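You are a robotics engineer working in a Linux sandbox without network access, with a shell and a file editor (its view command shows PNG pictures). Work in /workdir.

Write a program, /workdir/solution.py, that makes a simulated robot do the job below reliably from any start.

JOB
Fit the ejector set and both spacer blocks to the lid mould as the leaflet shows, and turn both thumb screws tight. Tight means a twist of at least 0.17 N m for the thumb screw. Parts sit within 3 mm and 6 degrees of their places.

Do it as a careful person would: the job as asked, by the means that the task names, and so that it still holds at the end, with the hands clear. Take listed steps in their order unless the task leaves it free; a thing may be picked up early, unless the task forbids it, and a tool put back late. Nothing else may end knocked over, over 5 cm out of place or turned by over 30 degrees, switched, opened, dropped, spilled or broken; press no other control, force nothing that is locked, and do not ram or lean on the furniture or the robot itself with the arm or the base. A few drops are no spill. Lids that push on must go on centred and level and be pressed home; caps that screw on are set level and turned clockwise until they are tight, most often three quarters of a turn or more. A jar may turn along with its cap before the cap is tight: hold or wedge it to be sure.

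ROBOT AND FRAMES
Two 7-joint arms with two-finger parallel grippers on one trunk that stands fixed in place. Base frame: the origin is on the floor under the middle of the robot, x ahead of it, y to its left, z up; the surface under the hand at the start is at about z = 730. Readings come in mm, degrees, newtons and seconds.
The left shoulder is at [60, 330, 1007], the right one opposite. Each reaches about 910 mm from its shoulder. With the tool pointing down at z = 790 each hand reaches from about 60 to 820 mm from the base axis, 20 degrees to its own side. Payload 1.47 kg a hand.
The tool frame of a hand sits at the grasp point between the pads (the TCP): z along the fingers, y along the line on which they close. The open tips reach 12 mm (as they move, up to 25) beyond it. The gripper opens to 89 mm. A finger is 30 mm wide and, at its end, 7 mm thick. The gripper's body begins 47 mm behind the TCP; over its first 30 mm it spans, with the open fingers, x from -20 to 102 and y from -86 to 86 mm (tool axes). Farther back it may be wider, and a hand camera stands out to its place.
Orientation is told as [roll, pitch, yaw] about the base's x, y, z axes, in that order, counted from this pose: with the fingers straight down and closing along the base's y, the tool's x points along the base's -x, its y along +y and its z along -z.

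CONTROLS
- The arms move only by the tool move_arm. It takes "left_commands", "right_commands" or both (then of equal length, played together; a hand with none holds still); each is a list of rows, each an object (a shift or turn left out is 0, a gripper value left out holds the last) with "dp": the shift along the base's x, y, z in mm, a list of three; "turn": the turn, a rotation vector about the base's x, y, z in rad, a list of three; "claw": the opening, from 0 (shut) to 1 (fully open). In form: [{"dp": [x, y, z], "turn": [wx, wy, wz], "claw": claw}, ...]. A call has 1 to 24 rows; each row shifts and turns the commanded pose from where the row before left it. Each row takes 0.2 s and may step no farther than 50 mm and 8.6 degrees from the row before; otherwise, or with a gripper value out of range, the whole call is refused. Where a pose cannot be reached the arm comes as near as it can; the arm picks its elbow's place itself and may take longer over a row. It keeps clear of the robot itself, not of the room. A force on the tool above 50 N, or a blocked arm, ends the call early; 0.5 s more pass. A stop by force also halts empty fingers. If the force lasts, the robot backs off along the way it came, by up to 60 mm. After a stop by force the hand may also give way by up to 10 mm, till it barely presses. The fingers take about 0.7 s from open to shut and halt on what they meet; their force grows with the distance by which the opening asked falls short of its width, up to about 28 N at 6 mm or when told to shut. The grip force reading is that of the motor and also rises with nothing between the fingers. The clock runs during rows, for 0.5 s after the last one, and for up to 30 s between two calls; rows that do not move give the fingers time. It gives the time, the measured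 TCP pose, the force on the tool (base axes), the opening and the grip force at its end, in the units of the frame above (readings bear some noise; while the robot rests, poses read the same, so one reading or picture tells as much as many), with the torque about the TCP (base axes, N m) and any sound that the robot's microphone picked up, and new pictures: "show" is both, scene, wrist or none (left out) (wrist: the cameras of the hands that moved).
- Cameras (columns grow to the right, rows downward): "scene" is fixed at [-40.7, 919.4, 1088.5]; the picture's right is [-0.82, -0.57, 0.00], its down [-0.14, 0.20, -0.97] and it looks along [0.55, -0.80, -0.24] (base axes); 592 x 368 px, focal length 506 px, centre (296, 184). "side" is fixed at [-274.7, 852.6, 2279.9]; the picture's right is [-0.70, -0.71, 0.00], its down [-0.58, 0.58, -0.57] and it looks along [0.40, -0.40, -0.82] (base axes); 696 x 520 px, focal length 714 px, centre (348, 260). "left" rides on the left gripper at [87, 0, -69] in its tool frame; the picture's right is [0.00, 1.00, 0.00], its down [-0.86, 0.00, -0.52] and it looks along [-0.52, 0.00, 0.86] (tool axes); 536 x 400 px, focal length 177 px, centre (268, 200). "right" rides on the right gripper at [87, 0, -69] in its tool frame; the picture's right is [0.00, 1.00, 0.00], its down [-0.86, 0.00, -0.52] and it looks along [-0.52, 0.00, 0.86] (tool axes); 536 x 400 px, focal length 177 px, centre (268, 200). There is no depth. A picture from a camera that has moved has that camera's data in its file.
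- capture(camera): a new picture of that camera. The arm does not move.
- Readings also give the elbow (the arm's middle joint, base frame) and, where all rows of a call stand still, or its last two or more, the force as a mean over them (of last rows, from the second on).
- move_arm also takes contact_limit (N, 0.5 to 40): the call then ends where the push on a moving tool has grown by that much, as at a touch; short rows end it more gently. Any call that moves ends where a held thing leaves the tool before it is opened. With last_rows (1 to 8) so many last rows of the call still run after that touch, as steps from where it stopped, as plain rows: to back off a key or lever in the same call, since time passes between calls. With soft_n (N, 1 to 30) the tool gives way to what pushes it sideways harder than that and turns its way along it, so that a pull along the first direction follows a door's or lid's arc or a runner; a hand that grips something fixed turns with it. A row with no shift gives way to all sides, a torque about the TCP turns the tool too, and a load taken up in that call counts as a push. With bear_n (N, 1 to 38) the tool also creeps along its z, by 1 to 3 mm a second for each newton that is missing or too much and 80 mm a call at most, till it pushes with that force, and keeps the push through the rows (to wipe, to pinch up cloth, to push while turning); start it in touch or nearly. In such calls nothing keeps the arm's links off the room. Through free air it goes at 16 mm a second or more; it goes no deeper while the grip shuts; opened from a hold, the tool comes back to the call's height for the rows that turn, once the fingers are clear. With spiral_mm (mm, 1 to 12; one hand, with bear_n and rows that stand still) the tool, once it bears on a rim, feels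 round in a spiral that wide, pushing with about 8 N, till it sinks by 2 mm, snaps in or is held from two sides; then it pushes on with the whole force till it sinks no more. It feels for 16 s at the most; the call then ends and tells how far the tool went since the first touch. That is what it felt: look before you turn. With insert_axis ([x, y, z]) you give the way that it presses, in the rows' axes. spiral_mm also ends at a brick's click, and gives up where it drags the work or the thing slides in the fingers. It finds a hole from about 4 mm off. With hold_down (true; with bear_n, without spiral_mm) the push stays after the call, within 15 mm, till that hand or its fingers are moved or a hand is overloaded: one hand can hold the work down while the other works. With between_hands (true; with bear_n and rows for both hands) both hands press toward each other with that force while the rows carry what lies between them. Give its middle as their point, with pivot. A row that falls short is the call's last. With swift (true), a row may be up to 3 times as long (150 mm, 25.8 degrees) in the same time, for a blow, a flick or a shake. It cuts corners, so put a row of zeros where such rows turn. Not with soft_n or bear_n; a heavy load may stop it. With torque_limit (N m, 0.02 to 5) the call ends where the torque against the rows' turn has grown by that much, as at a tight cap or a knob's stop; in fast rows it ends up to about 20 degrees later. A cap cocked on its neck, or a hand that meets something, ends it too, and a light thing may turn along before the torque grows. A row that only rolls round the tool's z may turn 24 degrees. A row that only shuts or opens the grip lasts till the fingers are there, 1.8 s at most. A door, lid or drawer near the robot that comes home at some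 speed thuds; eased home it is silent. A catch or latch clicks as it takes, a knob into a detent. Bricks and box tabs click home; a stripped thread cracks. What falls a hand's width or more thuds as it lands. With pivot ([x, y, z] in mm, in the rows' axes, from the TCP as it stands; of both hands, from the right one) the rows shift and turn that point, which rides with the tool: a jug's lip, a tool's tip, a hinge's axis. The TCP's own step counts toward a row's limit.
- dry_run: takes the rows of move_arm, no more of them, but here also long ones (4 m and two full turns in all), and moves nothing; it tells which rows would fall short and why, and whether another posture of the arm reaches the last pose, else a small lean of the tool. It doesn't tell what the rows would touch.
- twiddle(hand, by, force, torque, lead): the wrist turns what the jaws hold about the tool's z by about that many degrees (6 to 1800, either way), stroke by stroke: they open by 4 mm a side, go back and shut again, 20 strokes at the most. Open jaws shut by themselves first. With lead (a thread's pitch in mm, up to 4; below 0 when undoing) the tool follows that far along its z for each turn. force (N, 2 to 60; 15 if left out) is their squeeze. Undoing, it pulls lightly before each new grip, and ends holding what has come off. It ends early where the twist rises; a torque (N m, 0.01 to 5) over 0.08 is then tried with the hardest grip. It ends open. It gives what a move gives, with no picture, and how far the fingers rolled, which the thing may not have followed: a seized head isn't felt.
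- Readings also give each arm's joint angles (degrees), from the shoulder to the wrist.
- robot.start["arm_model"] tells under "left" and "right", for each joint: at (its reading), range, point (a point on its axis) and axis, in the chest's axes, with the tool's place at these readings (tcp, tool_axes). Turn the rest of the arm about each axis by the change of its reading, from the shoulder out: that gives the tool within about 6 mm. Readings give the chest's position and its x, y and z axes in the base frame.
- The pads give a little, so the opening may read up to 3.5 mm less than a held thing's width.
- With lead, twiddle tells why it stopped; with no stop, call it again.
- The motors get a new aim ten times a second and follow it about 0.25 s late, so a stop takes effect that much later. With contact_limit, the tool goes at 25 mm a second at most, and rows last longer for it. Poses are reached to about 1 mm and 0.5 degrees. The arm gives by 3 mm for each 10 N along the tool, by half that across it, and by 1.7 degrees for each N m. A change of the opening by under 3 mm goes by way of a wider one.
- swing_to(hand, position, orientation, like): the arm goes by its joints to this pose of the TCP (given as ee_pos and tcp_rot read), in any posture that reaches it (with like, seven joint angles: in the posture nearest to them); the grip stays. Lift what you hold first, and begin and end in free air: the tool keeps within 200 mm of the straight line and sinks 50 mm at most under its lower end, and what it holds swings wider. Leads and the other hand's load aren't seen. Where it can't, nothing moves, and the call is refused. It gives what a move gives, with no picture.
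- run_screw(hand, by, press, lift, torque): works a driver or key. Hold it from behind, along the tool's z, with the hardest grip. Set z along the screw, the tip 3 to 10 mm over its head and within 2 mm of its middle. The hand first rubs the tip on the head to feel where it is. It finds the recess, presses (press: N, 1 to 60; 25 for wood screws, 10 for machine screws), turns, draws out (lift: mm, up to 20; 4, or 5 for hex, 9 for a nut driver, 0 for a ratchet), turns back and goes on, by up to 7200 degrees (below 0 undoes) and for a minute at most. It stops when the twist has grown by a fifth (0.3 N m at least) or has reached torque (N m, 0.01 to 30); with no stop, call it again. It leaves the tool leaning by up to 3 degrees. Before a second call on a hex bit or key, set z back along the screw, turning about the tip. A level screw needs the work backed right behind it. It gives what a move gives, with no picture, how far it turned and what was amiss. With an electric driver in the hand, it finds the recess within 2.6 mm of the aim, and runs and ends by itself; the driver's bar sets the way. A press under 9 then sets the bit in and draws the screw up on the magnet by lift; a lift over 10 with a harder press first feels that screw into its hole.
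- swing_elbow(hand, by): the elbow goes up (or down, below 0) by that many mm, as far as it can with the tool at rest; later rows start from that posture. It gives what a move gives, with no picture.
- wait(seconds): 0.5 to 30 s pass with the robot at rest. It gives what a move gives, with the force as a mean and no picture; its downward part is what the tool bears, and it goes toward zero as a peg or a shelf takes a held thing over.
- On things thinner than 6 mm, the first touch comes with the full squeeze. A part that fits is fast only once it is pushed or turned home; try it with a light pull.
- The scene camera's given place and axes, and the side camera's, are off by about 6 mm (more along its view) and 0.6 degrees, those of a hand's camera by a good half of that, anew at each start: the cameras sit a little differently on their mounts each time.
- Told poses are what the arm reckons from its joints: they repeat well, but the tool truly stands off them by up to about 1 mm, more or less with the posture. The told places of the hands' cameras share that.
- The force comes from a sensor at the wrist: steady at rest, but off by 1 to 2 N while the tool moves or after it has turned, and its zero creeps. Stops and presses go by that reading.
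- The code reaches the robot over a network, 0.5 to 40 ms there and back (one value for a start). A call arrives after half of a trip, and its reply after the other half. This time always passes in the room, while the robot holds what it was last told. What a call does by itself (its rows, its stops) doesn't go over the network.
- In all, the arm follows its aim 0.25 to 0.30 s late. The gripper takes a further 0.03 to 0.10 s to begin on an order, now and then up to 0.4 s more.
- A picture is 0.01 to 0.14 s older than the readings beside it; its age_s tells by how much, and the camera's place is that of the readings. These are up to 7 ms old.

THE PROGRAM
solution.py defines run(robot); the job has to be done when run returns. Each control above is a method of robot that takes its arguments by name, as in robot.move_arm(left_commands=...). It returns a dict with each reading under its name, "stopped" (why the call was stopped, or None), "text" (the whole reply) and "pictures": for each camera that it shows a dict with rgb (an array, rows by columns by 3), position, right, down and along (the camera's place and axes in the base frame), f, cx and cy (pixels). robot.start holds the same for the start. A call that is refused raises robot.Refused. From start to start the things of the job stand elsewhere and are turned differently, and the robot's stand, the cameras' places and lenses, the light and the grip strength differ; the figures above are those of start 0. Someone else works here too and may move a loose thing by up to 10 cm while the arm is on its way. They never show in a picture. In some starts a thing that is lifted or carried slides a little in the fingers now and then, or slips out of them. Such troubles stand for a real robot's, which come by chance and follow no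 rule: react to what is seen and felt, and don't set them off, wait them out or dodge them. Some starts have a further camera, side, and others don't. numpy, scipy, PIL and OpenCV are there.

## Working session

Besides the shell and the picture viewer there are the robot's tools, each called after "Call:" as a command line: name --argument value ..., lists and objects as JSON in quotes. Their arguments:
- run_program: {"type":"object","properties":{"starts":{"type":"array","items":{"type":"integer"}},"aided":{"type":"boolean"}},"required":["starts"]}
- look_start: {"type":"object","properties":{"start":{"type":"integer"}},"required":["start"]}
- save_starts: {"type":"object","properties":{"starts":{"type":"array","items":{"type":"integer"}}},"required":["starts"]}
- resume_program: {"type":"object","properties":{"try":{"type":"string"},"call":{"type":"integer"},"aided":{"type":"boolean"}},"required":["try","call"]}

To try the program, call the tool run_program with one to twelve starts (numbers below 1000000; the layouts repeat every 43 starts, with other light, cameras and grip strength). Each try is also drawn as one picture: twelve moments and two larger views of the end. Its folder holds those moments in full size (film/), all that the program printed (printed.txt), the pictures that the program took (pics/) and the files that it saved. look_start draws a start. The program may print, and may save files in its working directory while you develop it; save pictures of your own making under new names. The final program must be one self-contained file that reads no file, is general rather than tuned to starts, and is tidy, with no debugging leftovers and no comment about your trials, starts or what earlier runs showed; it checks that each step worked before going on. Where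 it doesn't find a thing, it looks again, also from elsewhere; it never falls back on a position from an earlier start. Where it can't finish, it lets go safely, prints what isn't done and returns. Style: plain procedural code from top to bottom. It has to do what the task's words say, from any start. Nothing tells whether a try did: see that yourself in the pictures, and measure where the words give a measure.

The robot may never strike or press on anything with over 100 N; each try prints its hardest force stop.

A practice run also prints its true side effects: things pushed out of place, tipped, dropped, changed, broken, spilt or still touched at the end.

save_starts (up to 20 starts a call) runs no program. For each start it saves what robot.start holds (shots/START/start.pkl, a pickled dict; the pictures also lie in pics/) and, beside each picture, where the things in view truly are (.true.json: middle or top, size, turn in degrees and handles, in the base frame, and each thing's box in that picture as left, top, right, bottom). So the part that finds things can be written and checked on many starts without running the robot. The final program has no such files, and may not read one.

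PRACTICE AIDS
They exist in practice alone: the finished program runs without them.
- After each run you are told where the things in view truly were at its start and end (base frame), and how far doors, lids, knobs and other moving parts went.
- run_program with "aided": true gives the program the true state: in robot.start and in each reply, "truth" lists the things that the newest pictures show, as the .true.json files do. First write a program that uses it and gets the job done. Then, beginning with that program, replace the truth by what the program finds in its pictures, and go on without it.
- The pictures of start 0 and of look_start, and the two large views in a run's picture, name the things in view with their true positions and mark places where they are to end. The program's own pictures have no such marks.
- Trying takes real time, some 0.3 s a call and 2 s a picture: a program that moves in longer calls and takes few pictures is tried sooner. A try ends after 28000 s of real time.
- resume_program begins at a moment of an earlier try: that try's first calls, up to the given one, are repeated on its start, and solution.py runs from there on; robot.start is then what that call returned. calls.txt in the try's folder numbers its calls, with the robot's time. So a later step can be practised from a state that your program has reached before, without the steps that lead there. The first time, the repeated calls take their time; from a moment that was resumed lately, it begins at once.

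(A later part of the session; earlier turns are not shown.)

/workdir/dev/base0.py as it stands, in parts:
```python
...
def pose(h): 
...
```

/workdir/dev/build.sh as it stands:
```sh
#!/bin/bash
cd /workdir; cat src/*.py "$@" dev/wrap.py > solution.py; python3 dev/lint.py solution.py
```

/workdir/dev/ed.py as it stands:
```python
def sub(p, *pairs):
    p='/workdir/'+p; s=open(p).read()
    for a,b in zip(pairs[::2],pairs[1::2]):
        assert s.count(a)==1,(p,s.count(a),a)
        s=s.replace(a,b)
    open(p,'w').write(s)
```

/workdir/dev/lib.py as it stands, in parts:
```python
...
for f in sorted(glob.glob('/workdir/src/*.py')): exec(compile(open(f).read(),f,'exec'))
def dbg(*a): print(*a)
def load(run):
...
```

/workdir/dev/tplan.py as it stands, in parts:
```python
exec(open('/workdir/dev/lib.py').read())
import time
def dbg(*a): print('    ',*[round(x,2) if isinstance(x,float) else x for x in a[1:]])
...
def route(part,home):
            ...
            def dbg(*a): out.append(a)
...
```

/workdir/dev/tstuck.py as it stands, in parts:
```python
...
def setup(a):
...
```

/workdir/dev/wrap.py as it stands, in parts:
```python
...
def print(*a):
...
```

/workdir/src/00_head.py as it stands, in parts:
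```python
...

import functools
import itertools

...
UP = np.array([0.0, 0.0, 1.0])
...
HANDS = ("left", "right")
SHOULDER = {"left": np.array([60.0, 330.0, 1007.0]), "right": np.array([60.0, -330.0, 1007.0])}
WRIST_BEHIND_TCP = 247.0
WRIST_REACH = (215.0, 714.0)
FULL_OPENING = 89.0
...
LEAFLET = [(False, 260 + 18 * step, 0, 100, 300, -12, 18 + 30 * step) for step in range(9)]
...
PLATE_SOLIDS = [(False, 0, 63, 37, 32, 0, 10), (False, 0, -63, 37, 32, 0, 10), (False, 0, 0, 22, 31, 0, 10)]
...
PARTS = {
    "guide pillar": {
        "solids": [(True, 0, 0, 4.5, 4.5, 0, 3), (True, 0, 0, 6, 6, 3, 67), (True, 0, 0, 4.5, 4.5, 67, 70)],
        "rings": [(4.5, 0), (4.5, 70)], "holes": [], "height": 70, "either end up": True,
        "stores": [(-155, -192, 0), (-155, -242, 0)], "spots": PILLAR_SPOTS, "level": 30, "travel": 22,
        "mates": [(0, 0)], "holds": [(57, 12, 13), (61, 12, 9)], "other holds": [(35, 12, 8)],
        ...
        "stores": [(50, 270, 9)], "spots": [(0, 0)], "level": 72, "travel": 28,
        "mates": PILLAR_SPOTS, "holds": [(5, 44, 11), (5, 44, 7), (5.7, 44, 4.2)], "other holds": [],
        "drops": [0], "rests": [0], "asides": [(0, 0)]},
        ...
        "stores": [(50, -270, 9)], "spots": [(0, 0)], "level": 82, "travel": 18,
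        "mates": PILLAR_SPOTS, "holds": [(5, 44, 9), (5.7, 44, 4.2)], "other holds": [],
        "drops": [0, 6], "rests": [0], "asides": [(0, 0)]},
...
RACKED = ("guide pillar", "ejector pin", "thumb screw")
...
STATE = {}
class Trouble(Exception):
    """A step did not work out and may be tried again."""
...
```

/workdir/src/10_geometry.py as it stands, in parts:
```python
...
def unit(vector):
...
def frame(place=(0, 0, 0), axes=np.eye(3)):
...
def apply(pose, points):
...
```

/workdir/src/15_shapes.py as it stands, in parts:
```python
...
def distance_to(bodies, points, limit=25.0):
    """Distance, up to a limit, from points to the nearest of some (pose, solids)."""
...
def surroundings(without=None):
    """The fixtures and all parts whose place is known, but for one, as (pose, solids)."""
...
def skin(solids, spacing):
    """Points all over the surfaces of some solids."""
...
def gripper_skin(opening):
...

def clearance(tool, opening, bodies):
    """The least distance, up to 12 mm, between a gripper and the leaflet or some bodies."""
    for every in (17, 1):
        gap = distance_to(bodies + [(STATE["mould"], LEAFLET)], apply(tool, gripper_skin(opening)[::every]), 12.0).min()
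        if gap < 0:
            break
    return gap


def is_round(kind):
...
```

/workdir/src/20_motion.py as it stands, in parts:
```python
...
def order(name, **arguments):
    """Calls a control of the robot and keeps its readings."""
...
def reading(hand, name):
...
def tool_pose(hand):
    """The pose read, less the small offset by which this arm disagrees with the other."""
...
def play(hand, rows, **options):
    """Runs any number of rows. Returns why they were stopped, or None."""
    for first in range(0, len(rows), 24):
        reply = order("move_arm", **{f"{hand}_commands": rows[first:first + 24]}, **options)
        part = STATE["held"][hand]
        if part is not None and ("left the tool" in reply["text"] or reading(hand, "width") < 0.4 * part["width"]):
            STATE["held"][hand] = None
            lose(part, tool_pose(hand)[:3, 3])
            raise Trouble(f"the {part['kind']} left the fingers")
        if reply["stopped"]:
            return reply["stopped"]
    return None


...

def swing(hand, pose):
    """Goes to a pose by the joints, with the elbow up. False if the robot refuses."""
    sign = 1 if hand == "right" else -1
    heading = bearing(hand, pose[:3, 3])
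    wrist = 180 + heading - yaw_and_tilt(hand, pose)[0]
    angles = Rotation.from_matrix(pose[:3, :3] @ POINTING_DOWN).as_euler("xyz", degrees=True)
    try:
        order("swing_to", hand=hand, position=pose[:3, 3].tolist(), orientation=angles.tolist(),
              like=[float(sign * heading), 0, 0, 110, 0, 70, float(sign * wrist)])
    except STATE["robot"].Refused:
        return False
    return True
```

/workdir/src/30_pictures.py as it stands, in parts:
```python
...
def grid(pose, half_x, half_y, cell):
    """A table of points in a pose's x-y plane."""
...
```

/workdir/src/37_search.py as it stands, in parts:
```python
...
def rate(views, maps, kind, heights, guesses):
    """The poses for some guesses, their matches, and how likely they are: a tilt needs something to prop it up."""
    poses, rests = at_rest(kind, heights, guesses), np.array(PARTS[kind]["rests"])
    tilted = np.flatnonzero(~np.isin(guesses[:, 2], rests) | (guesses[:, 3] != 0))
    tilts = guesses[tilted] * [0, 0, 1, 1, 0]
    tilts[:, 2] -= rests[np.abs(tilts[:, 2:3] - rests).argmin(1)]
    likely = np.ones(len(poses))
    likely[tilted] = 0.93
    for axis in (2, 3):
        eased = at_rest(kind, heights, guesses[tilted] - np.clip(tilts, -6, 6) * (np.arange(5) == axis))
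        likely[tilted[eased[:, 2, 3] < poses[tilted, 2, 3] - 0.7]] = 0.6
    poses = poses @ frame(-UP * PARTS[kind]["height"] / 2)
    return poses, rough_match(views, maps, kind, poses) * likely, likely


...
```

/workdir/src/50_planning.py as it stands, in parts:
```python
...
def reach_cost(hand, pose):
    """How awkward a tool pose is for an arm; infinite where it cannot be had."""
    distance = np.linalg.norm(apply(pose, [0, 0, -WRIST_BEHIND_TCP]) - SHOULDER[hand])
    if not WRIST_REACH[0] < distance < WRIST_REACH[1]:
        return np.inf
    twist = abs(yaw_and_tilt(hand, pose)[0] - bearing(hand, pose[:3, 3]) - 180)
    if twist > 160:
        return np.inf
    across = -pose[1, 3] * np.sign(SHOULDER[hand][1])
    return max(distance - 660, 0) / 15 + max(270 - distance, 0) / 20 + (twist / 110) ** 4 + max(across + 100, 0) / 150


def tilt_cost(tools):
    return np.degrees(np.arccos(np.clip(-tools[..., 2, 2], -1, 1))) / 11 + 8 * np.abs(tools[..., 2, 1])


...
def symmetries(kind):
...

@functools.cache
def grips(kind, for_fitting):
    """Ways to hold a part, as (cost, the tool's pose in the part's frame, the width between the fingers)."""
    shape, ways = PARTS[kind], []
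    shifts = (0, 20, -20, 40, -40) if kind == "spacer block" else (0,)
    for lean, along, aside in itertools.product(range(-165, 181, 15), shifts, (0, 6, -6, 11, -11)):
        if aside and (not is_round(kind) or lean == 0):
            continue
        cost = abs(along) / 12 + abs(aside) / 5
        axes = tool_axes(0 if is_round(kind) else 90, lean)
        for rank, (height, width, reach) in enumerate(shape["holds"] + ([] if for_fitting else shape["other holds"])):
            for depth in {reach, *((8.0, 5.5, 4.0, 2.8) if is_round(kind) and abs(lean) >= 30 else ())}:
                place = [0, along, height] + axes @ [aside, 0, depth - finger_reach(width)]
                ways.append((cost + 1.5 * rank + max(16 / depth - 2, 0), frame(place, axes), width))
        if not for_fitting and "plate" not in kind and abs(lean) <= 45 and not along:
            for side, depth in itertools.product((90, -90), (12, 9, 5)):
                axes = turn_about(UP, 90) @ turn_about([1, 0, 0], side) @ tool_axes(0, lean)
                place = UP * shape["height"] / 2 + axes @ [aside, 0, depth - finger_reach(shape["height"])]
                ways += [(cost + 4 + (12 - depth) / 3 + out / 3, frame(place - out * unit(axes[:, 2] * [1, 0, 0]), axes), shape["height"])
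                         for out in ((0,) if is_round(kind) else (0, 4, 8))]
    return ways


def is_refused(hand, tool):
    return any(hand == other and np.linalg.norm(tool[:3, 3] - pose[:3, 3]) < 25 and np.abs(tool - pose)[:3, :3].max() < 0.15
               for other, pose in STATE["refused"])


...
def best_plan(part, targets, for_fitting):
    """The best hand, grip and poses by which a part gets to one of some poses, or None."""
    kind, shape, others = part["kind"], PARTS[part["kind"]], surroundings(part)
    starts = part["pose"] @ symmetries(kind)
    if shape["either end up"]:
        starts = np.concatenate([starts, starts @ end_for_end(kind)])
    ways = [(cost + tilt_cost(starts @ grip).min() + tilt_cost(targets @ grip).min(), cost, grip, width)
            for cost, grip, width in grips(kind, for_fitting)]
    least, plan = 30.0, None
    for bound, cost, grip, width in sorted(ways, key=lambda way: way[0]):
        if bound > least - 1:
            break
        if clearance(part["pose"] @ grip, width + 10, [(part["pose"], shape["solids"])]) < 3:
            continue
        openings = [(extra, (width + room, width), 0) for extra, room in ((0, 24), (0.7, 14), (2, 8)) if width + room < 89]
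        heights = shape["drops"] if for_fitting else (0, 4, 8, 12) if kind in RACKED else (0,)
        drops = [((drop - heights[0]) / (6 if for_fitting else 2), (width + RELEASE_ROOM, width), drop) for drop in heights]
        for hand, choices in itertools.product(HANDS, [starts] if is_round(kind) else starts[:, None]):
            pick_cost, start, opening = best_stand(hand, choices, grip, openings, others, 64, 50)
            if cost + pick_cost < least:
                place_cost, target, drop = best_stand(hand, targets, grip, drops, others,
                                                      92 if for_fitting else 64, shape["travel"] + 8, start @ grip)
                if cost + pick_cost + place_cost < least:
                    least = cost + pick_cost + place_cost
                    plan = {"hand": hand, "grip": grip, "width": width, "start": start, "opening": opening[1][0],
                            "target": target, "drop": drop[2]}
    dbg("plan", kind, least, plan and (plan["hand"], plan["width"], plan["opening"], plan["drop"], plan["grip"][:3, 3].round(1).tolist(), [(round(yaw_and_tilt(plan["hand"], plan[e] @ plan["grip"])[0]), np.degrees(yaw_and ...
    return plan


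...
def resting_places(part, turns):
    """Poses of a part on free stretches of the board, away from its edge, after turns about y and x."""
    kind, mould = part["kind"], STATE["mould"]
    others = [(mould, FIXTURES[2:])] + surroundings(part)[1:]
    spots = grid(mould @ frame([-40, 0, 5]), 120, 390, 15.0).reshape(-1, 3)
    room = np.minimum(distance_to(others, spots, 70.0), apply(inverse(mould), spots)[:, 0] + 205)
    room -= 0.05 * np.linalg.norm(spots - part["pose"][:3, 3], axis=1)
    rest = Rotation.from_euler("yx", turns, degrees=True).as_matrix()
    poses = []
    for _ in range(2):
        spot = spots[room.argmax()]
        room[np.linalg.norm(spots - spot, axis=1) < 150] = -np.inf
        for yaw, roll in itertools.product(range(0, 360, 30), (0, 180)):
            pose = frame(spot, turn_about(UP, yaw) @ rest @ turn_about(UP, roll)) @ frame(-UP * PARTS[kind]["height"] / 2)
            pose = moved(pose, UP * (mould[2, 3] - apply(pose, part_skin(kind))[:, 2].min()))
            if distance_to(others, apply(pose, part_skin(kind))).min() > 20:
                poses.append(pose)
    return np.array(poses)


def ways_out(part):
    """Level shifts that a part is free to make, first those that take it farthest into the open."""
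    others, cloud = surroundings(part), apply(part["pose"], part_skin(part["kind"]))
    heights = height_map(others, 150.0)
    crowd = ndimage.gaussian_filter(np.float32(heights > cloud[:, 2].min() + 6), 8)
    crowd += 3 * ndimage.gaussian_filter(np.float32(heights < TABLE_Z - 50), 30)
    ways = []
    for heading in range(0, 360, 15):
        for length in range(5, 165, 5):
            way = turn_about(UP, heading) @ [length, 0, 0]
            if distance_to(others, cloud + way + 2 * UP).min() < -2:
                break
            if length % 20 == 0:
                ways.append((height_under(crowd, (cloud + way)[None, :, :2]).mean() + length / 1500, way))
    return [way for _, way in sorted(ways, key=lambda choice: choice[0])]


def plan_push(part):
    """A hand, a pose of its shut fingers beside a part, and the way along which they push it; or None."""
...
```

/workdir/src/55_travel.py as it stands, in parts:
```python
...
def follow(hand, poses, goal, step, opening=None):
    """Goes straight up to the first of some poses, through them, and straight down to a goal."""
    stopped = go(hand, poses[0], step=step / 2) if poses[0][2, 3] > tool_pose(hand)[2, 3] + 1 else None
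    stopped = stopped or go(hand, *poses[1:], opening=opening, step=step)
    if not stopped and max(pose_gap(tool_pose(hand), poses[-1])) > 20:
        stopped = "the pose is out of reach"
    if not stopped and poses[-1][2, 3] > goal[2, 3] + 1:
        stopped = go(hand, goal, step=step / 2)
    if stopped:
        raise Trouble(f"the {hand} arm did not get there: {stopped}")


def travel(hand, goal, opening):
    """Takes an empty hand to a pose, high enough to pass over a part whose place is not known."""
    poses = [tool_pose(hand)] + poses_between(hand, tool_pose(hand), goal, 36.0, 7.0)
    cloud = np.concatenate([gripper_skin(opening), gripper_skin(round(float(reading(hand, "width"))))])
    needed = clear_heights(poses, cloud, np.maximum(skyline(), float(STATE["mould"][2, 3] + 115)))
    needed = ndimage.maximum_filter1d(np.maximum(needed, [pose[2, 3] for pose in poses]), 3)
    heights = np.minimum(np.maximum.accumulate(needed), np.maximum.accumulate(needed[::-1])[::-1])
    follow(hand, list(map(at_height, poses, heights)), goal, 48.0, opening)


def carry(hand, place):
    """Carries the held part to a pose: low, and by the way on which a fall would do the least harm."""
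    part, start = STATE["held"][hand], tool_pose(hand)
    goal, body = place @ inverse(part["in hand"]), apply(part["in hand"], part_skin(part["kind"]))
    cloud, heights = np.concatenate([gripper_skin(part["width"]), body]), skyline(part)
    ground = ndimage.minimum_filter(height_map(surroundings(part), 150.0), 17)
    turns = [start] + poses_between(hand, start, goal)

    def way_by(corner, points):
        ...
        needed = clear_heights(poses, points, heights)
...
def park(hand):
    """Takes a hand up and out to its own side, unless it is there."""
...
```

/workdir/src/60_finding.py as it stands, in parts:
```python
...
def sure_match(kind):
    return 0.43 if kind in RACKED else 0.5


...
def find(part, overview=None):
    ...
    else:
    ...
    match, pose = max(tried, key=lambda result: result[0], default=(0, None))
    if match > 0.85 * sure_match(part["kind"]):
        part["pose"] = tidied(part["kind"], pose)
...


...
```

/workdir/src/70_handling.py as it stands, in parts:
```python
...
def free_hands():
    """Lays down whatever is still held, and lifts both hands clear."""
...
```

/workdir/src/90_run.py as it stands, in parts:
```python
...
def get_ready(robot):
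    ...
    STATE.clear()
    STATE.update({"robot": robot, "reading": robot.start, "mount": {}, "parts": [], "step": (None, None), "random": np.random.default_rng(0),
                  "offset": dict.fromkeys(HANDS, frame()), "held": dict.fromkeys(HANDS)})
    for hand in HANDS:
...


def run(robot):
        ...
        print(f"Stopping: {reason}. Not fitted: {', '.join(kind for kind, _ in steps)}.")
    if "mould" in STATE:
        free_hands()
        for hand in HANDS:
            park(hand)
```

```bash
cd /workdir; cp -r src /tmp/src_015; cat > /tmp/e.py <<'E'
exec(open('/workdir/dev/ed.py').read())
sub('src/00_head.py',
'WRIST_BEHIND_TCP = 247.0\n','WRIST = np.array([0.0, 0.0, -247.0])\nWRIST_BULK = 140.0\n',
'''"holds": [(5, 44, 11), (5, 44, 7), (5.7, 44, 4.2)], "other holds": [],''','''"holds": [(5, 44, 11), (5, 44, 7), (5.7, 44, 4.2)], "other holds": [(5.7, 74, 4.2)],''',
'''"holds": [(5, 44, 9), (5.7, 44, 4.2)], "other holds": [],''','''"holds": [(5, 44, 9), (5.7, 44, 4.2)], "other holds": [(5.7, 74, 4.2)],''')
sub('src/15_shapes.py',
'''@functools.cache
def part_skin(kind):''','''@functools.cache
def wrist_skin():
    """Points round the room that the wrist and the end of the forearm take in any posture, in the tool's frame."""
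    return WRIST + WRIST_BULK * unit(skin([(False, 0, 0, 100, 100, -100, 100)], 16.0))


@functools.cache
def wrist_underside():
    """Points under the wrist and the end of the forearm while the elbow is up, from the wrist in the base's axes."""
    return grid(frame([-50, 0, -55]), 120, 150, 15.0).reshape(-1, 3)


@functools.cache
def part_skin(kind):''',
'''    for every in (17, 1):
        gap = distance_to(bodies + [(STATE["mould"], LEAFLET)], apply(tool, gripper_skin(opening)[::every]), 12.0).min()
''','''    points = apply(tool, gripper_skin(opening))
    if is_steep(tool):
        points = np.concatenate([points, apply(tool, WRIST) + wrist_underside()])
    for every in (17, 1):
        gap = distance_to(bodies + [(STATE["mould"], LEAFLET)], points[::every], 12.0).min()
''',
'''def clearance(tool, opening, bodies):
    """The least distance, up to 12 mm, between a gripper and''','''def is_steep(tool):
    """Whether a tool leans so far that the wrist comes down toward the things on the board."""
    return tool[2, 2] > -0.8


def clearance(tool, opening, bodies):
    """The least distance, up to 12 mm, between a hand and''')
sub('src/20_motion.py',
'''        if reply["stopped"]:
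''','''        if "leant on" in reply["text"] and rows[first].get("dp", UP)[2] < 0:
            STATE["blocked"].append((hand, tool_pose(hand)))
            raise Trouble(f"the {hand} arm met something")
        if reply["stopped"]:
''',
'''def swing(hand, pose):''','''def lift_elbow(hand):
    """Swings an elbow as high as it goes, if the robot lets it."""
    with contextlib.suppress(STATE["robot"].Refused):
        order("swing_elbow", hand=hand, by=300)


def swing(hand, pose):''')
sub('src/00_head.py','import functools\n','import contextlib\nimport functools\n')
sub('src/50_planning.py',
'''    distance = np.linalg.norm(apply(pose, [0, 0, -WRIST_BEHIND_TCP]) - SHOULDER[hand])
    if not WRIST_REACH[0] < distance < WRIST_REACH[1]:
''','''    outward = apply(pose, WRIST) - SHOULDER[hand]
    distance = np.linalg.norm(outward)
    if not WRIST_REACH[0] < distance < WRIST_REACH[1] or pose[:2, 2] @ unit(outward[:2]) > 0.55:
''',
'''    return np.degrees(np.arccos(np.clip(-tools[..., 2, 2], -1, 1))) / 11 + 8 * np.abs(tools[..., 2, 1])
''','''    tilt = np.degrees(np.arccos(np.clip(-tools[..., 2, 2], -1, 1)))
    return tilt / 11 + np.maximum(tilt - 60, 0) / 8 + 8 * np.abs(tools[..., 2, 1])
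''',
'''for other, pose in STATE["refused"])''','''for other, pose in STATE["refused"] + STATE["blocked"])''',
'''    shifts = (0, 20, -20, 40, -40) if kind == "spacer block" else (0,)
''','''    shifts = (0,) if is_round(kind) else (0, 20, -20, 40, -40) if kind == "spacer block" else (0, 46, -46, 70, -70)
''',
'''            for depth in {reach, *((8.0, 5.5, 4.0, 2.8) if''','''            if "plate" in kind and bool(along) != (width > 50):
                continue
            for depth in {reach, *((8.0, 5.5, 4.0, 2.8, 2.0) if''',
'''(90, -90), (12, 9, 5))''','''(90, -90), (12, 9, 5, 1.2))''',
'least, plan = 30.0, None','least, plan = 34.0, None',
'.min() + 6), 8)','.min() + 6), 15)')
sub('src/55_travel.py',
'''    if not stopped and poses[-1][2, 3] > goal[2, 3] + 1:
''','''    if not stopped and is_steep(goal):
        lift_elbow(hand)
    if not stopped and poses[-1][2, 3] > goal[2, 3] + 1:
''',
'''gripper_skin(round(float(reading(hand, "width"))))])''','''gripper_skin(round(float(reading(hand, "width")))), wrist_skin()])''',
'''np.concatenate([gripper_skin(part["width"]), body])''','''np.concatenate([gripper_skin(part["width"]), body, wrist_skin()])''')
sub('src/90_run.py','''"parts": [], "step": (None, None), "random": np.random.default_rng(0),
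                  "offset"''','''"parts": [], "blocked": [],
                  "step": (None, None), "random": np.random.default_rng(0),
                  "offset"''')
sub('dev/lib.py',"def dbg(*a): print(*a)","STATE['blocked']=[]\ndef dbg(*a): print(*a)")
E
python3 /tmp/e.py; grep -n WRIST_BEHIND src/* dev/*.py; (python3 dev/tplan.py 011_start1 011_start29 011_start30 011_start37 > /tmp/a.txt 2>&1 &  python3 dev/tstuck.py 015_start19:23 015_start22:26 015_start17:13 > /tmp/b.txt 2>&1; wait); cat /tmp/a.txt /tmp/b.txt
```

```text
011_start1
      took 51
     spring sleeve 17.47 ('left', 25, 49, 12, [18.1, 0.0, 21.9], [(16, [8.0, -29.0, 0.0]), (75, [-58.0, 15.0, 0.0])])
011_start29
      took 39
     spring sleeve 14.99 ('right', 25, 49, 12, [-18.0, 0.0, 20.6], [(193, [14.0, -58.0, 0.0]), (165, [8.0, 29.0, -0.0])])
011_start30
      took 51
     spring sleeve 14.97 ('right', 25, 49, 12, [18.7, 0.0, 16.5], [(176, [1.0, 15.0, -0.0]), (180, [0.0, -75.0, 0.0])])
011_start37
      took 12
     spring sleeve 8.54 ('left', 25, 49, 0, [-5.7, 0.0, 35.1], [(100, [-15.0, -2.0, 0.0]), (105, [-14.0, -4.0, 0.0])])
     aside (0, 90) [ -70. -366.   95.]
     spacer block 34.0 None
     spacer block 34.0 None
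     spacer block 17.77 ('right', 48, 62, 0, [20.0, 6.9, 24.0], [(188, [4.0, -30.0, 0.0]), (180, [0.0, 60.0, -0.0])])
     spacer block 13.24 ('right', 22, 46, 0, [0.0, -14.0, 45.4], [(270, [-60.0, -0.0, 0.0]), (270, [30.0, -0.0, 0.0])])
015_start19:23 ejector pin [-100.    0.    4.] [ 0.27 -0.96  0.03]
     ejector pin 34.0 None
      took 24
     ejector pin 34.0 None
      took 73
     ejector pin 34.0 None
      took 86
     STUCK
015_start22:26 ejector pin [-115.   26.    4.] [ 0.43 -0.9   0.03]
     ejector pin 34.0 None
      took 21
     ejector pin 21.48 ('left', 72, 86, 4, [-18.9, -6.3, 36.0], [(25, [-2.0, -1.0, 0.0]), (90, [-15.0, -2.0, 0.0])])
      took 81
     aside (88, 0) [-107.  195.    3.]
     ejector pin 21.48 ('left', 10, 34, 30, [22.1, 0.0, 81.0], [(180, [-0.0, -2.0, 0.0]), (180, [0.0, -90.0, 0.0])])
      took 8
015_start17:13 pin plate [42. 76. 66.] [-0.24 -0.    0.97]
     pin plate 34.0 None
     STUCK
```

```bash
cd /workdir; cat dev/tpush.py; cat > /tmp/t.py <<'E'
exec(open('/workdir/dev/tstuck.py').read().split("\nif __name__")[0])
part,home=setup('015_start19:23')
print([w.round().tolist() for w in ways_out(part)[:12]])
t=time.time();plan_push(part);print(time.time()-t)
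part,home=setup('015_start17:13')
print(part['pose'].round(2))
others=surroundings(part)
for c,g,w in grips('pin plate',False):
    for S in part['pose']@symmetries('pin plate'):
        T=S@g
        if T[2,2]<-.8:
            print(c,w,g[:3,3].round(),T[:3,2].round(2),[round(clearance(T,o,others),1) for o in (w,w+8)],round(clearance(T,w+10,[(part['pose'],PLATE_SOLIDS)]),1),[round(reach_cost(h,T),1) for h in HANDS])
E
python3 /tmp/t.py
```

```text
__name__='x'
exec(open('/workdir/dev/tstuck.py').read())
part,home=setup('013_start28:34');t=time.time();plan_push(part);print(time.time()-t)
for kind,pl,eul in (('ejector pin',(-80.5,-30,2.5),(88,0,90)),('ejector pin',(114,-30,2.5),(88,0,90)),('guide pillar',(81.5,-30,6),(90,0,90)),('thumb screw',(88,-30,12.3),(90,0,90))):
    load('011_start16');STATE['random']=np.random.default_rng(0)
    for k in PARTS:
        if k==kind: break
        for p,s in zip([p for p in STATE['parts'] if p['kind']==k],PARTS[k]['spots']): p['pose']=home_of(k,s);p['spot']=s
    part=[p for p in STATE['parts'] if p['kind']==kind][0];part['pose']=tidied(kind,STATE['mould']@frame(pl,Rotation.from_euler('yxz',eul,degrees=True).as_matrix()))
    STATE['parts']=[p for p in STATE['parts'] if p is part or p['spot'] or p['kind'] not in('spring sleeve','spacer block')]
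    print(kind,pl);t=time.time();plan_push(part);print(time.time()-t)
015_start19:23 ejector pin [-100.    0.    4.] [ 0.27 -0.96  0.03]
[[-20.0, 0.0, 0.0], [-19.0, -5.0, 0.0], [-19.0, 5.0, 0.0], [-28.0, -28.0, 0.0], [-28.0, 28.0, 0.0], [-17.0, -10.0, 0.0], [-17.0, 10.0, 0.0], [-35.0, -20.0, 0.0], [-35.0, 20.0, 0.0], [-20.0, -35.0, 0.0], [-30.0, -52.0, 0.0], [-20.0, 35.0, 0.0]]
     ejector pin 11.0 left [-20.   0.   0.] [-99.02  35.    27.  ] [ 0.27 -0.   -0.96]
1.5672407150268555
015_start17:13 pin plate [42. 76. 66.] [-0.24 -0.    0.97]
[[ -0.97  -0.    -0.24 641.29]
 [  0.    -1.    -0.    30.49]
 [ -0.24  -0.     0.97 802.79]
 [  0.     0.     0.     1.  ]]
0.0 44 [-0. -6. 16.] [ 0.2  -0.5  -0.84] [np.float64(-8.6), np.float64(-8.6)] 5.0 [np.float64(1.5), inf]
0.0 44 [-0. -6. 16.] [ 0.21  0.5  -0.84] [np.float64(-4.7), np.float64(-4.7)] 5.0 [np.float64(1.9), np.float64(2.2)]
1.7857142857142856 44 [-0. -8. 19.] [ 0.2  -0.5  -0.84] [np.float64(-5.2), np.float64(-5.2)] 5.0 [np.float64(1.5), inf]
1.7857142857142856 44 [-0. -8. 19.] [ 0.21  0.5  -0.84] [np.float64(-1.3), np.float64(-2.1)] 5.0 [np.float64(2.0), np.float64(2.1)]
4.809523809523809 44 [ -0. -10.  22.] [ 0.2  -0.5  -0.84] [np.float64(-2.2), np.float64(-2.4)] 5.0 [np.float64(1.5), inf]
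4.809523809523809 44 [ -0. -10.  22.] [ 0.21  0.5  -0.84] [np.float64(-0.1), np.float64(-3.5)] 5.0 [np.float64(2.0), np.float64(2.1)]
10.142857142857142 74 [-0. 39. 17.] [ 0.2  -0.5  -0.84] [np.float64(-5.8), np.float64(-4.5)] -3.3 [np.float64(2.0), np.float64(2.7)]
10.142857142857142 74 [-0. 39. 17.] [ 0.21  0.5  -0.84] [np.float64(-4.1), np.float64(-5.3)] -3.3 [np.float64(0.3), np.float64(2.6)]
10.142857142857142 74 [ -0. -53.  17.] [ 0.2  -0.5  -0.84] [np.float64(3.2), np.float64(4.7)] 5.0 [np.float64(1.1), inf]
10.142857142857142 74 [ -0. -53.  17.] [ 0.21  0.5  -0.84] [np.float64(-6.7), np.float64(-5.5)] 5.0 [np.float64(4.2), np.float64(1.7)]
12.142857142857142 74 [-0. 63. 17.] [ 0.2  -0.5  -0.84] [np.float64(-5.8), np.float64(-4.6)] -3.3 [np.float64(2.2), np.float64(1.5)]
12.142857142857142 74 [-0. 63. 17.] [ 0.21  0.5  -0.84] [np.float64(10.0), np.float64(10.0)] -3.3 [np.float64(0.2), np.float64(2.8)]
12.142857142857142 74 [ -0. -77.  17.] [ 0.2  -0.5  -0.84] [np.float64(12.0), np.float64(12.0)] 5.0 [np.float64(0.9), inf]
12.142857142857142 74 [ -0. -77.  17.] [ 0.21  0.5  -0.84] [np.float64(-6.8), np.float64(-5.5)] 5.0 [inf, np.float64(1.5)]
0.0 44 [-0. -3. 17.] [ 0.23 -0.26 -0.94] [np.float64(-6.1), np.float64(-6.0)] 5.0 [np.float64(1.6), np.float64(2.0)]
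0.0 44 [-0. -3. 17.] [ 0.23  0.26 -0.94] [np.float64(-5.0), np.float64(-5.4)] 5.0 [np.float64(0.6), np.float64(2.3)]
1.7857142857142856 44 [-0. -4. 21.] [ 0.23 -0.26 -0.94] [np.float64(-4.2), np.float64(-2.3)] 5.0 [np.float64(1.6), np.float64(2.0)]
1.7857142857142856 44 [-0. -4. 21.] [ 0.23  0.26 -0.94] [np.float64(-2.9), np.float64(-4.0)] 5.0 [np.float64(0.6), np.float64(2.3)]
4.809523809523809 44 [-0. -5. 24.] [ 0.23 -0.26 -0.94] [np.float64(-5.0), np.float64(-1.6)] 5.0 [np.float64(1.6), np.float64(2.0)]
4.809523809523809 44 [-0. -5. 24.] [ 0.23  0.26 -0.94] [np.float64(-3.2), np.float64(-3.2)] 5.0 [np.float64(0.6), np.float64(2.3)]
10.142857142857142 74 [-0. 43. 18.] [ 0.23 -0.26 -0.94] [np.float64(-2.7), np.float64(-1.2)] 5.0 [np.float64(2.1), np.float64(0.7)]
10.142857142857142 74 [-0. 43. 18.] [ 0.23  0.26 -0.94] [np.float64(-3.5), np.float64(-2.0)] 5.0 [np.float64(0.3), np.float64(2.7)]
10.142857142857142 74 [ -0. -49.  18.] [ 0.23 -0.26 -0.94] [np.float64(1.8), np.float64(3.5)] 5.0 [np.float64(1.2), np.float64(4.3)]
10.142857142857142 74 [ -0. -49.  18.] [ 0.23  0.26 -0.94] [np.float64(-3.6), np.float64(-2.1)] 5.0 [np.float64(1.2), np.float64(1.8)]
12.142857142857142 74 [-0. 67. 18.] [ 0.23 -0.26 -0.94] [np.float64(-2.7), np.float64(-1.2)] 5.0 [np.float64(2.3), np.float64(0.5)]
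12.142857142857142 74 [-0. 67. 18.] [ 0.23  0.26 -0.94] [np.float64(9.8), np.float64(9.8)] 5.0 [np.float64(0.2), np.float64(3.0)]
12.142857142857142 74 [ -0. -73.  18.] [ 0.23 -0.26 -0.94] [np.float64(12.0), np.float64(12.0)] 5.0 [np.float64(1.0), inf]
12.142857142857142 74 [ -0. -73.  18.] [ 0.23  0.26 -0.94] [np.float64(-3.6), np.float64(-2.1)] 5.0 [np.float64(2.4), np.float64(1.6)]
0.0 44 [ 0.  0. 17.] [ 0.24  0.   -0.97] [np.float64(-2.7), np.float64(-4.0)] 5.0 [np.float64(1.8), np.float64(0.9)]
0.0 44 [ 0.  0. 17.] [ 0.24  0.   -0.97] [np.float64(-6.0), np.float64(-5.8)] 5.0 [np.float64(0.6), np.float64(2.4)]
1.7857142857142856 44 [ 0.  0. 21.] [ 0.24  0.   -0.97] [np.float64(-0.9), np.float64(-0.5)] 5.0 [np.float64(1.8), np.float64(0.9)]
1.7857142857142856 44 [ 0.  0. 21.] [ 0.24  0.   -0.97] [np.float64(-2.1), np.float64(-3.4)] 5.0 [np.float64(0.6), np.float64(2.4)]
4.809523809523809 44 [ 0.  0. 25.] [ 0.24  0.   -0.97] [np.float64(-3.7), np.float64(-0.2)] 5.0 [np.float64(1.8), np.float64(0.9)]
4.809523809523809 44 [ 0.  0. 25.] [ 0.24  0.   -0.97] [np.float64(-2.8), np.float64(-3.0)] 5.0 [np.float64(0.6), np.float64(2.4)]
10.142857142857142 74 [ 0. 46. 19.] [ 0.24  0.   -0.97] [np.float64(0.0), np.float64(1.6)] 5.0 [np.float64(2.2), np.float64(0.7)]
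10.142857142857142 74 [ 0. 46. 19.] [ 0.24  0.   -0.97] [np.float64(0.2), np.float64(1.8)] 5.0 [np.float64(0.3), np.float64(2.9)]
10.142857142857142 74 [  0. -46.  19.] [ 0.24  0.   -0.97] [np.float64(0.2), np.float64(1.8)] 5.0 [np.float64(1.3), np.float64(1.3)]
10.142857142857142 74 [  0. -46.  19.] [ 0.24  0.   -0.97] [np.float64(0.0), np.float64(1.6)] 5.0 [np.float64(0.9), np.float64(1.9)]
12.142857142857142 74 [ 0. 70. 19.] [ 0.24  0.   -0.97] [np.float64(-0.0), np.float64(1.6)] 5.0 [np.float64(2.5), np.float64(0.5)]
12.142857142857142 74 [ 0. 70. 19.] [ 0.24  0.   -0.97] [np.float64(12.0), np.float64(12.0)] 5.0 [np.float64(0.2), np.float64(4.2)]
12.142857142857142 74 [  0. -70.  19.] [ 0.24  0.   -0.97] [np.float64(12.0), np.float64(12.0)] 5.0 [np.float64(1.1), np.float64(2.5)]
12.142857142857142 74 [  0. -70.  19.] [ 0.24  0.   -0.97] [np.float64(-0.0), np.float64(1.6)] 5.0 [np.float64(1.0), np.float64(1.7)]
0.0 44 [ 0.  3. 17.] [ 0.23  0.26 -0.94] [np.float64(-5.1), np.float64(-3.1)] 5.0 [np.float64(1.9), np.float64(0.9)]
0.0 44 [ 0.  3. 17.] [ 0.23 -0.26 -0.94] [np.float64(-6.6), np.float64(-7.4)] 5.0 [np.float64(0.6), np.float64(3.6)]
1.7857142857142856 44 [ 0.  4. 21.] [ 0.23  0.26 -0.94] [np.float64(-5.2), np.float64(-1.1)] 5.0 [np.float64(1.9), np.float64(0.9)]
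1.7857142857142856 44 [ 0.  4. 21.] [ 0.23 -0.26 -0.94] [np.float64(-3.8), np.float64(-3.6)] 5.0 [np.float64(0.6), np.float64(3.6)]
4.809523809523809 44 [ 0.  5. 24.] [ 0.23  0.26 -0.94] [np.float64(-4.2), np.float64(-0.4)] 5.0 [np.float64(1.9), np.float64(0.9)]
4.809523809523809 44 [ 0.  5. 24.] [ 0.23 -0.26 -0.94] [np.float64(-0.4), np.float64(-2.8)] 5.0 [np.float64(0.6), np.float64(3.6)]
10.142857142857142 74 [ 0. 49. 18.] [ 0.23  0.26 -0.94] [np.float64(-3.6), np.float64(-2.1)] 5.0 [np.float64(2.7), np.float64(0.6)]
10.142857142857142 74 [ 0. 49. 18.] [ 0.23 -0.26 -0.94] [np.float64(1.8), np.float64(3.5)] 5.0 [np.float64(0.3), np.float64(6.1)]
10.142857142857142 74 [  0. -43.  18.] [ 0.23  0.26 -0.94] [np.float64(-3.5), np.float64(-2.0)] 5.0 [np.float64(1.4), np.float64(1.2)]
10.142857142857142 74 [  0. -43.  18.] [ 0.23 -0.26 -0.94] [np.float64(-3.6), np.float64(-2.1)] 5.0 [np.float64(0.8), np.float64(2.0)]
12.142857142857142 74 [ 0. 73. 18.] [ 0.23  0.26 -0.94] [np.float64(-3.6), np.float64(-2.1)] 5.0 [np.float64(4.0), np.float64(0.5)]
12.142857142857142 74 [ 0. 73. 18.] [ 0.23 -0.26 -0.94] [np.float64(12.0), np.float64(12.0)] 5.0 [np.float64(0.2), inf]
12.142857142857142 74 [  0. -67.  18.] [ 0.23  0.26 -0.94] [np.float64(12.0), np.float64(12.0)] 5.0 [np.float64(1.2), np.float64(1.4)]
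12.142857142857142 74 [  0. -67.  18.] [ 0.23 -0.26 -0.94] [np.float64(-3.6), np.float64(-2.1)] 5.0 [np.float64(1.0), np.float64(1.8)]
0.0 44 [ 0.  6. 16.] [ 0.21  0.5  -0.84] [np.float64(-5.3), np.float64(-5.3)] 5.0 [np.float64(3.3), np.float64(0.9)]
0.0 44 [ 0.  6. 16.] [ 0.2  -0.5  -0.84] [np.float64(-4.9), np.float64(-5.5)] 5.0 [np.float64(0.6), inf]
1.7857142857142856 44 [ 0.  8. 19.] [ 0.21  0.5  -0.84] [np.float64(-1.9), np.float64(-1.9)] 5.0 [np.float64(3.4), np.float64(0.9)]
1.7857142857142856 44 [ 0.  8. 19.] [ 0.2  -0.5  -0.84] [np.float64(-3.5), np.float64(-3.5)] 5.0 [np.float64(0.5), inf]
4.809523809523809 44 [ 0. 10. 22.] [ 0.21  0.5  -0.84] [np.float64(-5.9), np.float64(-0.5)] 5.0 [np.float64(3.4), np.float64(0.9)]
4.809523809523809 44 [ 0. 10. 22.] [ 0.2  -0.5  -0.84] [np.float64(-4.8), np.float64(-2.6)] 5.0 [np.float64(0.5), inf]
10.142857142857142 74 [ 0. 53. 17.] [ 0.21  0.5  -0.84] [np.float64(-2.5), np.float64(-1.3)] 5.0 [np.float64(5.8), np.float64(0.6)]
10.142857142857142 74 [ 0. 53. 17.] [ 0.2  -0.5  -0.84] [np.float64(3.2), np.float64(4.7)] 5.0 [np.float64(0.3), inf]
10.142857142857142 74 [  0. -39.  17.] [ 0.21  0.5  -0.84] [np.float64(-2.4), np.float64(-1.1)] 5.0 [np.float64(1.5), np.float64(1.2)]
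10.142857142857142 74 [  0. -39.  17.] [ 0.2  -0.5  -0.84] [np.float64(-6.7), np.float64(-5.4)] 5.0 [np.float64(0.8), np.float64(4.2)]
12.142857142857142 74 [ 0. 77. 17.] [ 0.21  0.5  -0.84] [np.float64(-2.5), np.float64(-1.3)] 5.0 [inf, np.float64(0.5)]
12.142857142857142 74 [ 0. 77. 17.] [ 0.2  -0.5  -0.84] [np.float64(12.0), np.float64(12.0)] 5.0 [np.float64(0.2), inf]
12.142857142857142 74 [  0. -63.  17.] [ 0.21  0.5  -0.84] [np.float64(12.0), np.float64(12.0)] 5.0 [np.float64(1.3), np.float64(1.4)]
12.142857142857142 74 [  0. -63.  17.] [ 0.2  -0.5  -0.84] [np.float64(-6.7), np.float64(-5.5)] 5.0 [np.float64(1.0), np.float64(2.9)]
```

```bash
cd /workdir; cat > /tmp/e.py <<'E'
exec(open('/workdir/dev/ed.py').read())
sub('src/50_planning.py',
'TABLE_Z - 50), 30)','TABLE_Z - 50), 20)',
'''    poses = []
    for _ in range(2):
        spot = spots[room.argmax()]
        room[np.linalg.norm(spots - spot, axis=1) < 150] = -np.inf
''','''    stores = mould @ frame(PARTS[kind]["stores"][0]) @ symmetries(kind) if "plate" in kind else []
    poses = [pose for pose in stores if distance_to(others[1:], apply(pose, part_skin(kind))).min() > 5]
    while len(poses) < 40 and room.max() > 20:
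        spot = spots[room.argmax()]
        room[np.linalg.norm(spots - spot, axis=1) < 150] = -np.inf
''',
'''    """Poses of a part on free stretches of the board, away from its edge, after turns about y and x."""''',
'''    """Poses of a part on free stretches of the board, after turns about y and x; of a plate also on its battens."""''')
sub('src/60_finding.py','return 0.43 if kind in RACKED else 0.5','return 0.43 if PARTS[kind]["stores"] else 0.5')
E
python3 /tmp/e.py;  cat > /tmp/t.py <<'E'
exec(open('/workdir/dev/tstuck.py').read().split("\nif __name__")[0])
part,home=setup('015_start19:23')
print([w.round().tolist() for w in ways_out(part)[:12]])
for i in range(3): t=time.time();plan_push(part);print(time.time()-t)
route(*setup('015_start17:13'))
E
python3 /tmp/t.py; grep -n "^search\|^##\|^plan\|pushplan" runs/015_start17/log.txt | sed -n 20,70p | cut -c1-200
```

```text
015_start19:23 ejector pin [-100.    0.    4.] [ 0.27 -0.96  0.03]
[[-40.0, 0.0, 0.0], [-39.0, -10.0, 0.0], [-39.0, 10.0, 0.0], [-35.0, -20.0, 0.0], [-35.0, 20.0, 0.0], [-42.0, -42.0, 0.0], [-42.0, 42.0, 0.0], [-28.0, -28.0, 0.0], [-52.0, 30.0, 0.0], [-28.0, 28.0, 0.0], [-52.0, -30.0, 0.0], [-30.0, -52.0, 0.0]]
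     ejector pin 11.0 left [-40.   0.   0.] [-99.02  35.    27.  ] [ 0.27 -0.   -0.96]
1.3205792903900146
     ejector pin 8.48 right [-40.   0.   0.] [-97.65   9.86  27.21] [ 0.52 -0.   -0.86]
1.3037693500518799
     ejector pin 8.17 right [-42.43 -42.43   0.  ] [-113.68   50.84   26.4 ] [ 0.  0. -1.]
5.6768176555633545
015_start17:13 pin plate [42. 76. 66.] [-0.24 -0.    0.97]
     pin plate 34.0 None
     pin plate 17.91 ('left', 74, 88, 0, [0.0, 70.0, 18.8], [(90, [0.0, -14.0, 0.0]), (90, [0.0, -0.0, 0.0])])
     aside (0, 0) [ 51. 270.   9.]
     pin plate 2.6 ('left', 44, 68, 0, [0.0, 0.0, 17.4], [(90, [0.0, -0.0, 0.0]), (90, [0.0, -0.0, 0.0])])
359:## the pin plate left the fingers; trying again
373:search 10 pin plate 250000 0.37/196/0.8 0.37/213/0.8 0.35/6/1.0 [-129.0, 172.0, 82.0]
386:search 11 pin plate 30000 0.14/212/0.2 0.13/199/0.3 0.12/198/0.2 [-129.0, 198.0, 37.0]
397:search 12 pin plate 30000 0.15/213/0.2 0.15/240/0.4 0.15/247/0.4 [-126.0, 205.0, 38.0]
408:search 13 pin plate 30000 0.55/0/1.0 0.30/4/1.0 0.26/1/1.0 [42.0, 76.0, 66.0]
409:plan pin plate 30.0 None
410:pushplan pin plate 4.82 left [20.0, 0.0, 0.0] [-5.65, 42.96, 84.57] [0.0, 0.0, -1.0]
417:## the pin plate cannot be taken as it lay; trying again
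429:search 14 pin plate 250000 0.30/9/1.0 0.30/143/0.6 0.27/54/-0.0 [47.0, 78.0, 58.0]
440:search 15 pin plate 30000 0.34/0/1.0 0.34/0/1.0 0.28/10/1.0 [48.0, 78.0, 67.0]
451:search 16 pin plate 30000 0.14/158/0.3 0.13/150/0.3 0.11/162/0.5 [-43.0, 204.0, 37.0]
467:search 17 pin plate 30000 0.33/72/-0.0 0.30/66/-0.2 0.27/53/-0.2 [84.0, 23.0, 38.0]
499:search 18 pin plate 250000 0.25/274/0.5 0.25/337/0.5 0.24/264/0.5 [-222.0, 56.0, 24.0]
515:search 19 pin plate 30000 0.19/283/0.4 0.17/285/0.4 0.17/293/0.4 [-230.0, 50.0, 19.0]
532:search 20 pin plate 30000 0.25/339/0.4 0.24/352/0.4 0.24/347/0.4 [-228.0, -114.0, 23.0]
549:search 21 pin plate 30000 0.24/281/0.4 0.24/291/0.4 0.24/281/0.4 [-229.0, 77.0, 21.0]
593:search 22 pin plate 250000 0.25/460/0.6 0.23/390/0.6 0.22/279/0.6 [-218.0, 452.0, 22.0]
608:search 23 pin plate 30000 0.26/467/0.2 0.19/448/0.3 0.18/471/0.3 [-238.0, 445.0, 20.0]
627:search 24 pin plate 30000 0.30/410/0.3 0.25/385/0.3 0.24/391/0.3 [-243.0, -209.0, 25.0]
645:search 25 pin plate 30000 0.19/283/0.4 0.17/282/0.4 0.17/281/0.4 [-231.0, 61.0, 19.0]
657:search 26 pin plate 250000 0.29/10/1.0 0.22/113/0.6 0.22/125/0.6 [47.0, 78.0, 57.0]
668:search 27 pin plate 30000 0.34/0/1.0 0.27/10/1.0 0.18/7/0.9 [48.0, 78.0, 67.0]
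679:search 28 pin plate 30000 0.16/150/0.4 0.16/129/0.3 0.15/90/1.0 [-63.0, 176.0, 41.0]
709:search 29 pin plate 250000 0.27/411/0.5 0.25/275/0.5 0.24/302/0.5 [-238.0, -214.0, 18.0]
725:search 30 pin plate 30000 0.26/431/0.3 0.24/415/0.3 0.22/401/0.3 [-245.0, -234.0, 21.0]
743:search 31 pin plate 30000 0.17/283/0.4 0.10/300/1.0 0.10/268/1.0 [-228.0, 30.0, 23.0]
760:search 32 pin plate 30000 0.34/305/0.3 0.21/303/0.3 0.21/306/0.4 [-244.0, -1.0, 23.0]
803:search 33 pin plate 250000 0.30/121/0.6 0.28/134/0.6 0.27/473/0.6 [110.0, -26.0, 68.0]
815:search 34 pin plate 30000 0.27/139/-0.1 0.23/97/-0.1 0.23/102/-0.1 [118.0, -43.0, 61.0]
832:search 35 pin plate 30000 0.33/467/0.3 0.19/485/0.4 0.19/459/0.4 [-245.0, 439.0, 20.0]
833:## Stopping: one pin plate is nowhere to be seen. Not fitted: pin plate, ejector pin, ejector pin, ejector pin, ejector pin, back plate, thumb screw, thumb screw, spacer block, spacer block.
```

```bash
cd /workdir; cat > /tmp/e.py <<'E'
exec(open('/workdir/dev/ed.py').read())
sub('src/37_search.py','likely[tilted] = 0.93','likely[tilted] = np.where(np.abs(tilts).max(1) < 55, 0.93, 0.75)')
sub('src/60_finding.py','match > 0.85 * sure_match','match > 0.72 * sure_match')
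sub('src/90_run.py','''    if "mould" in STATE:
        free_hands()
        for hand in HANDS:
            park(hand)
''','''    if "mould" in STATE:
        free_hands()
        for hand in HANDS:
            with contextlib.suppress(Trouble, robot.Refused):
                park(hand)
''')
E
python3 /tmp/e.py; dev/build.sh
```

```text
(no output)
```

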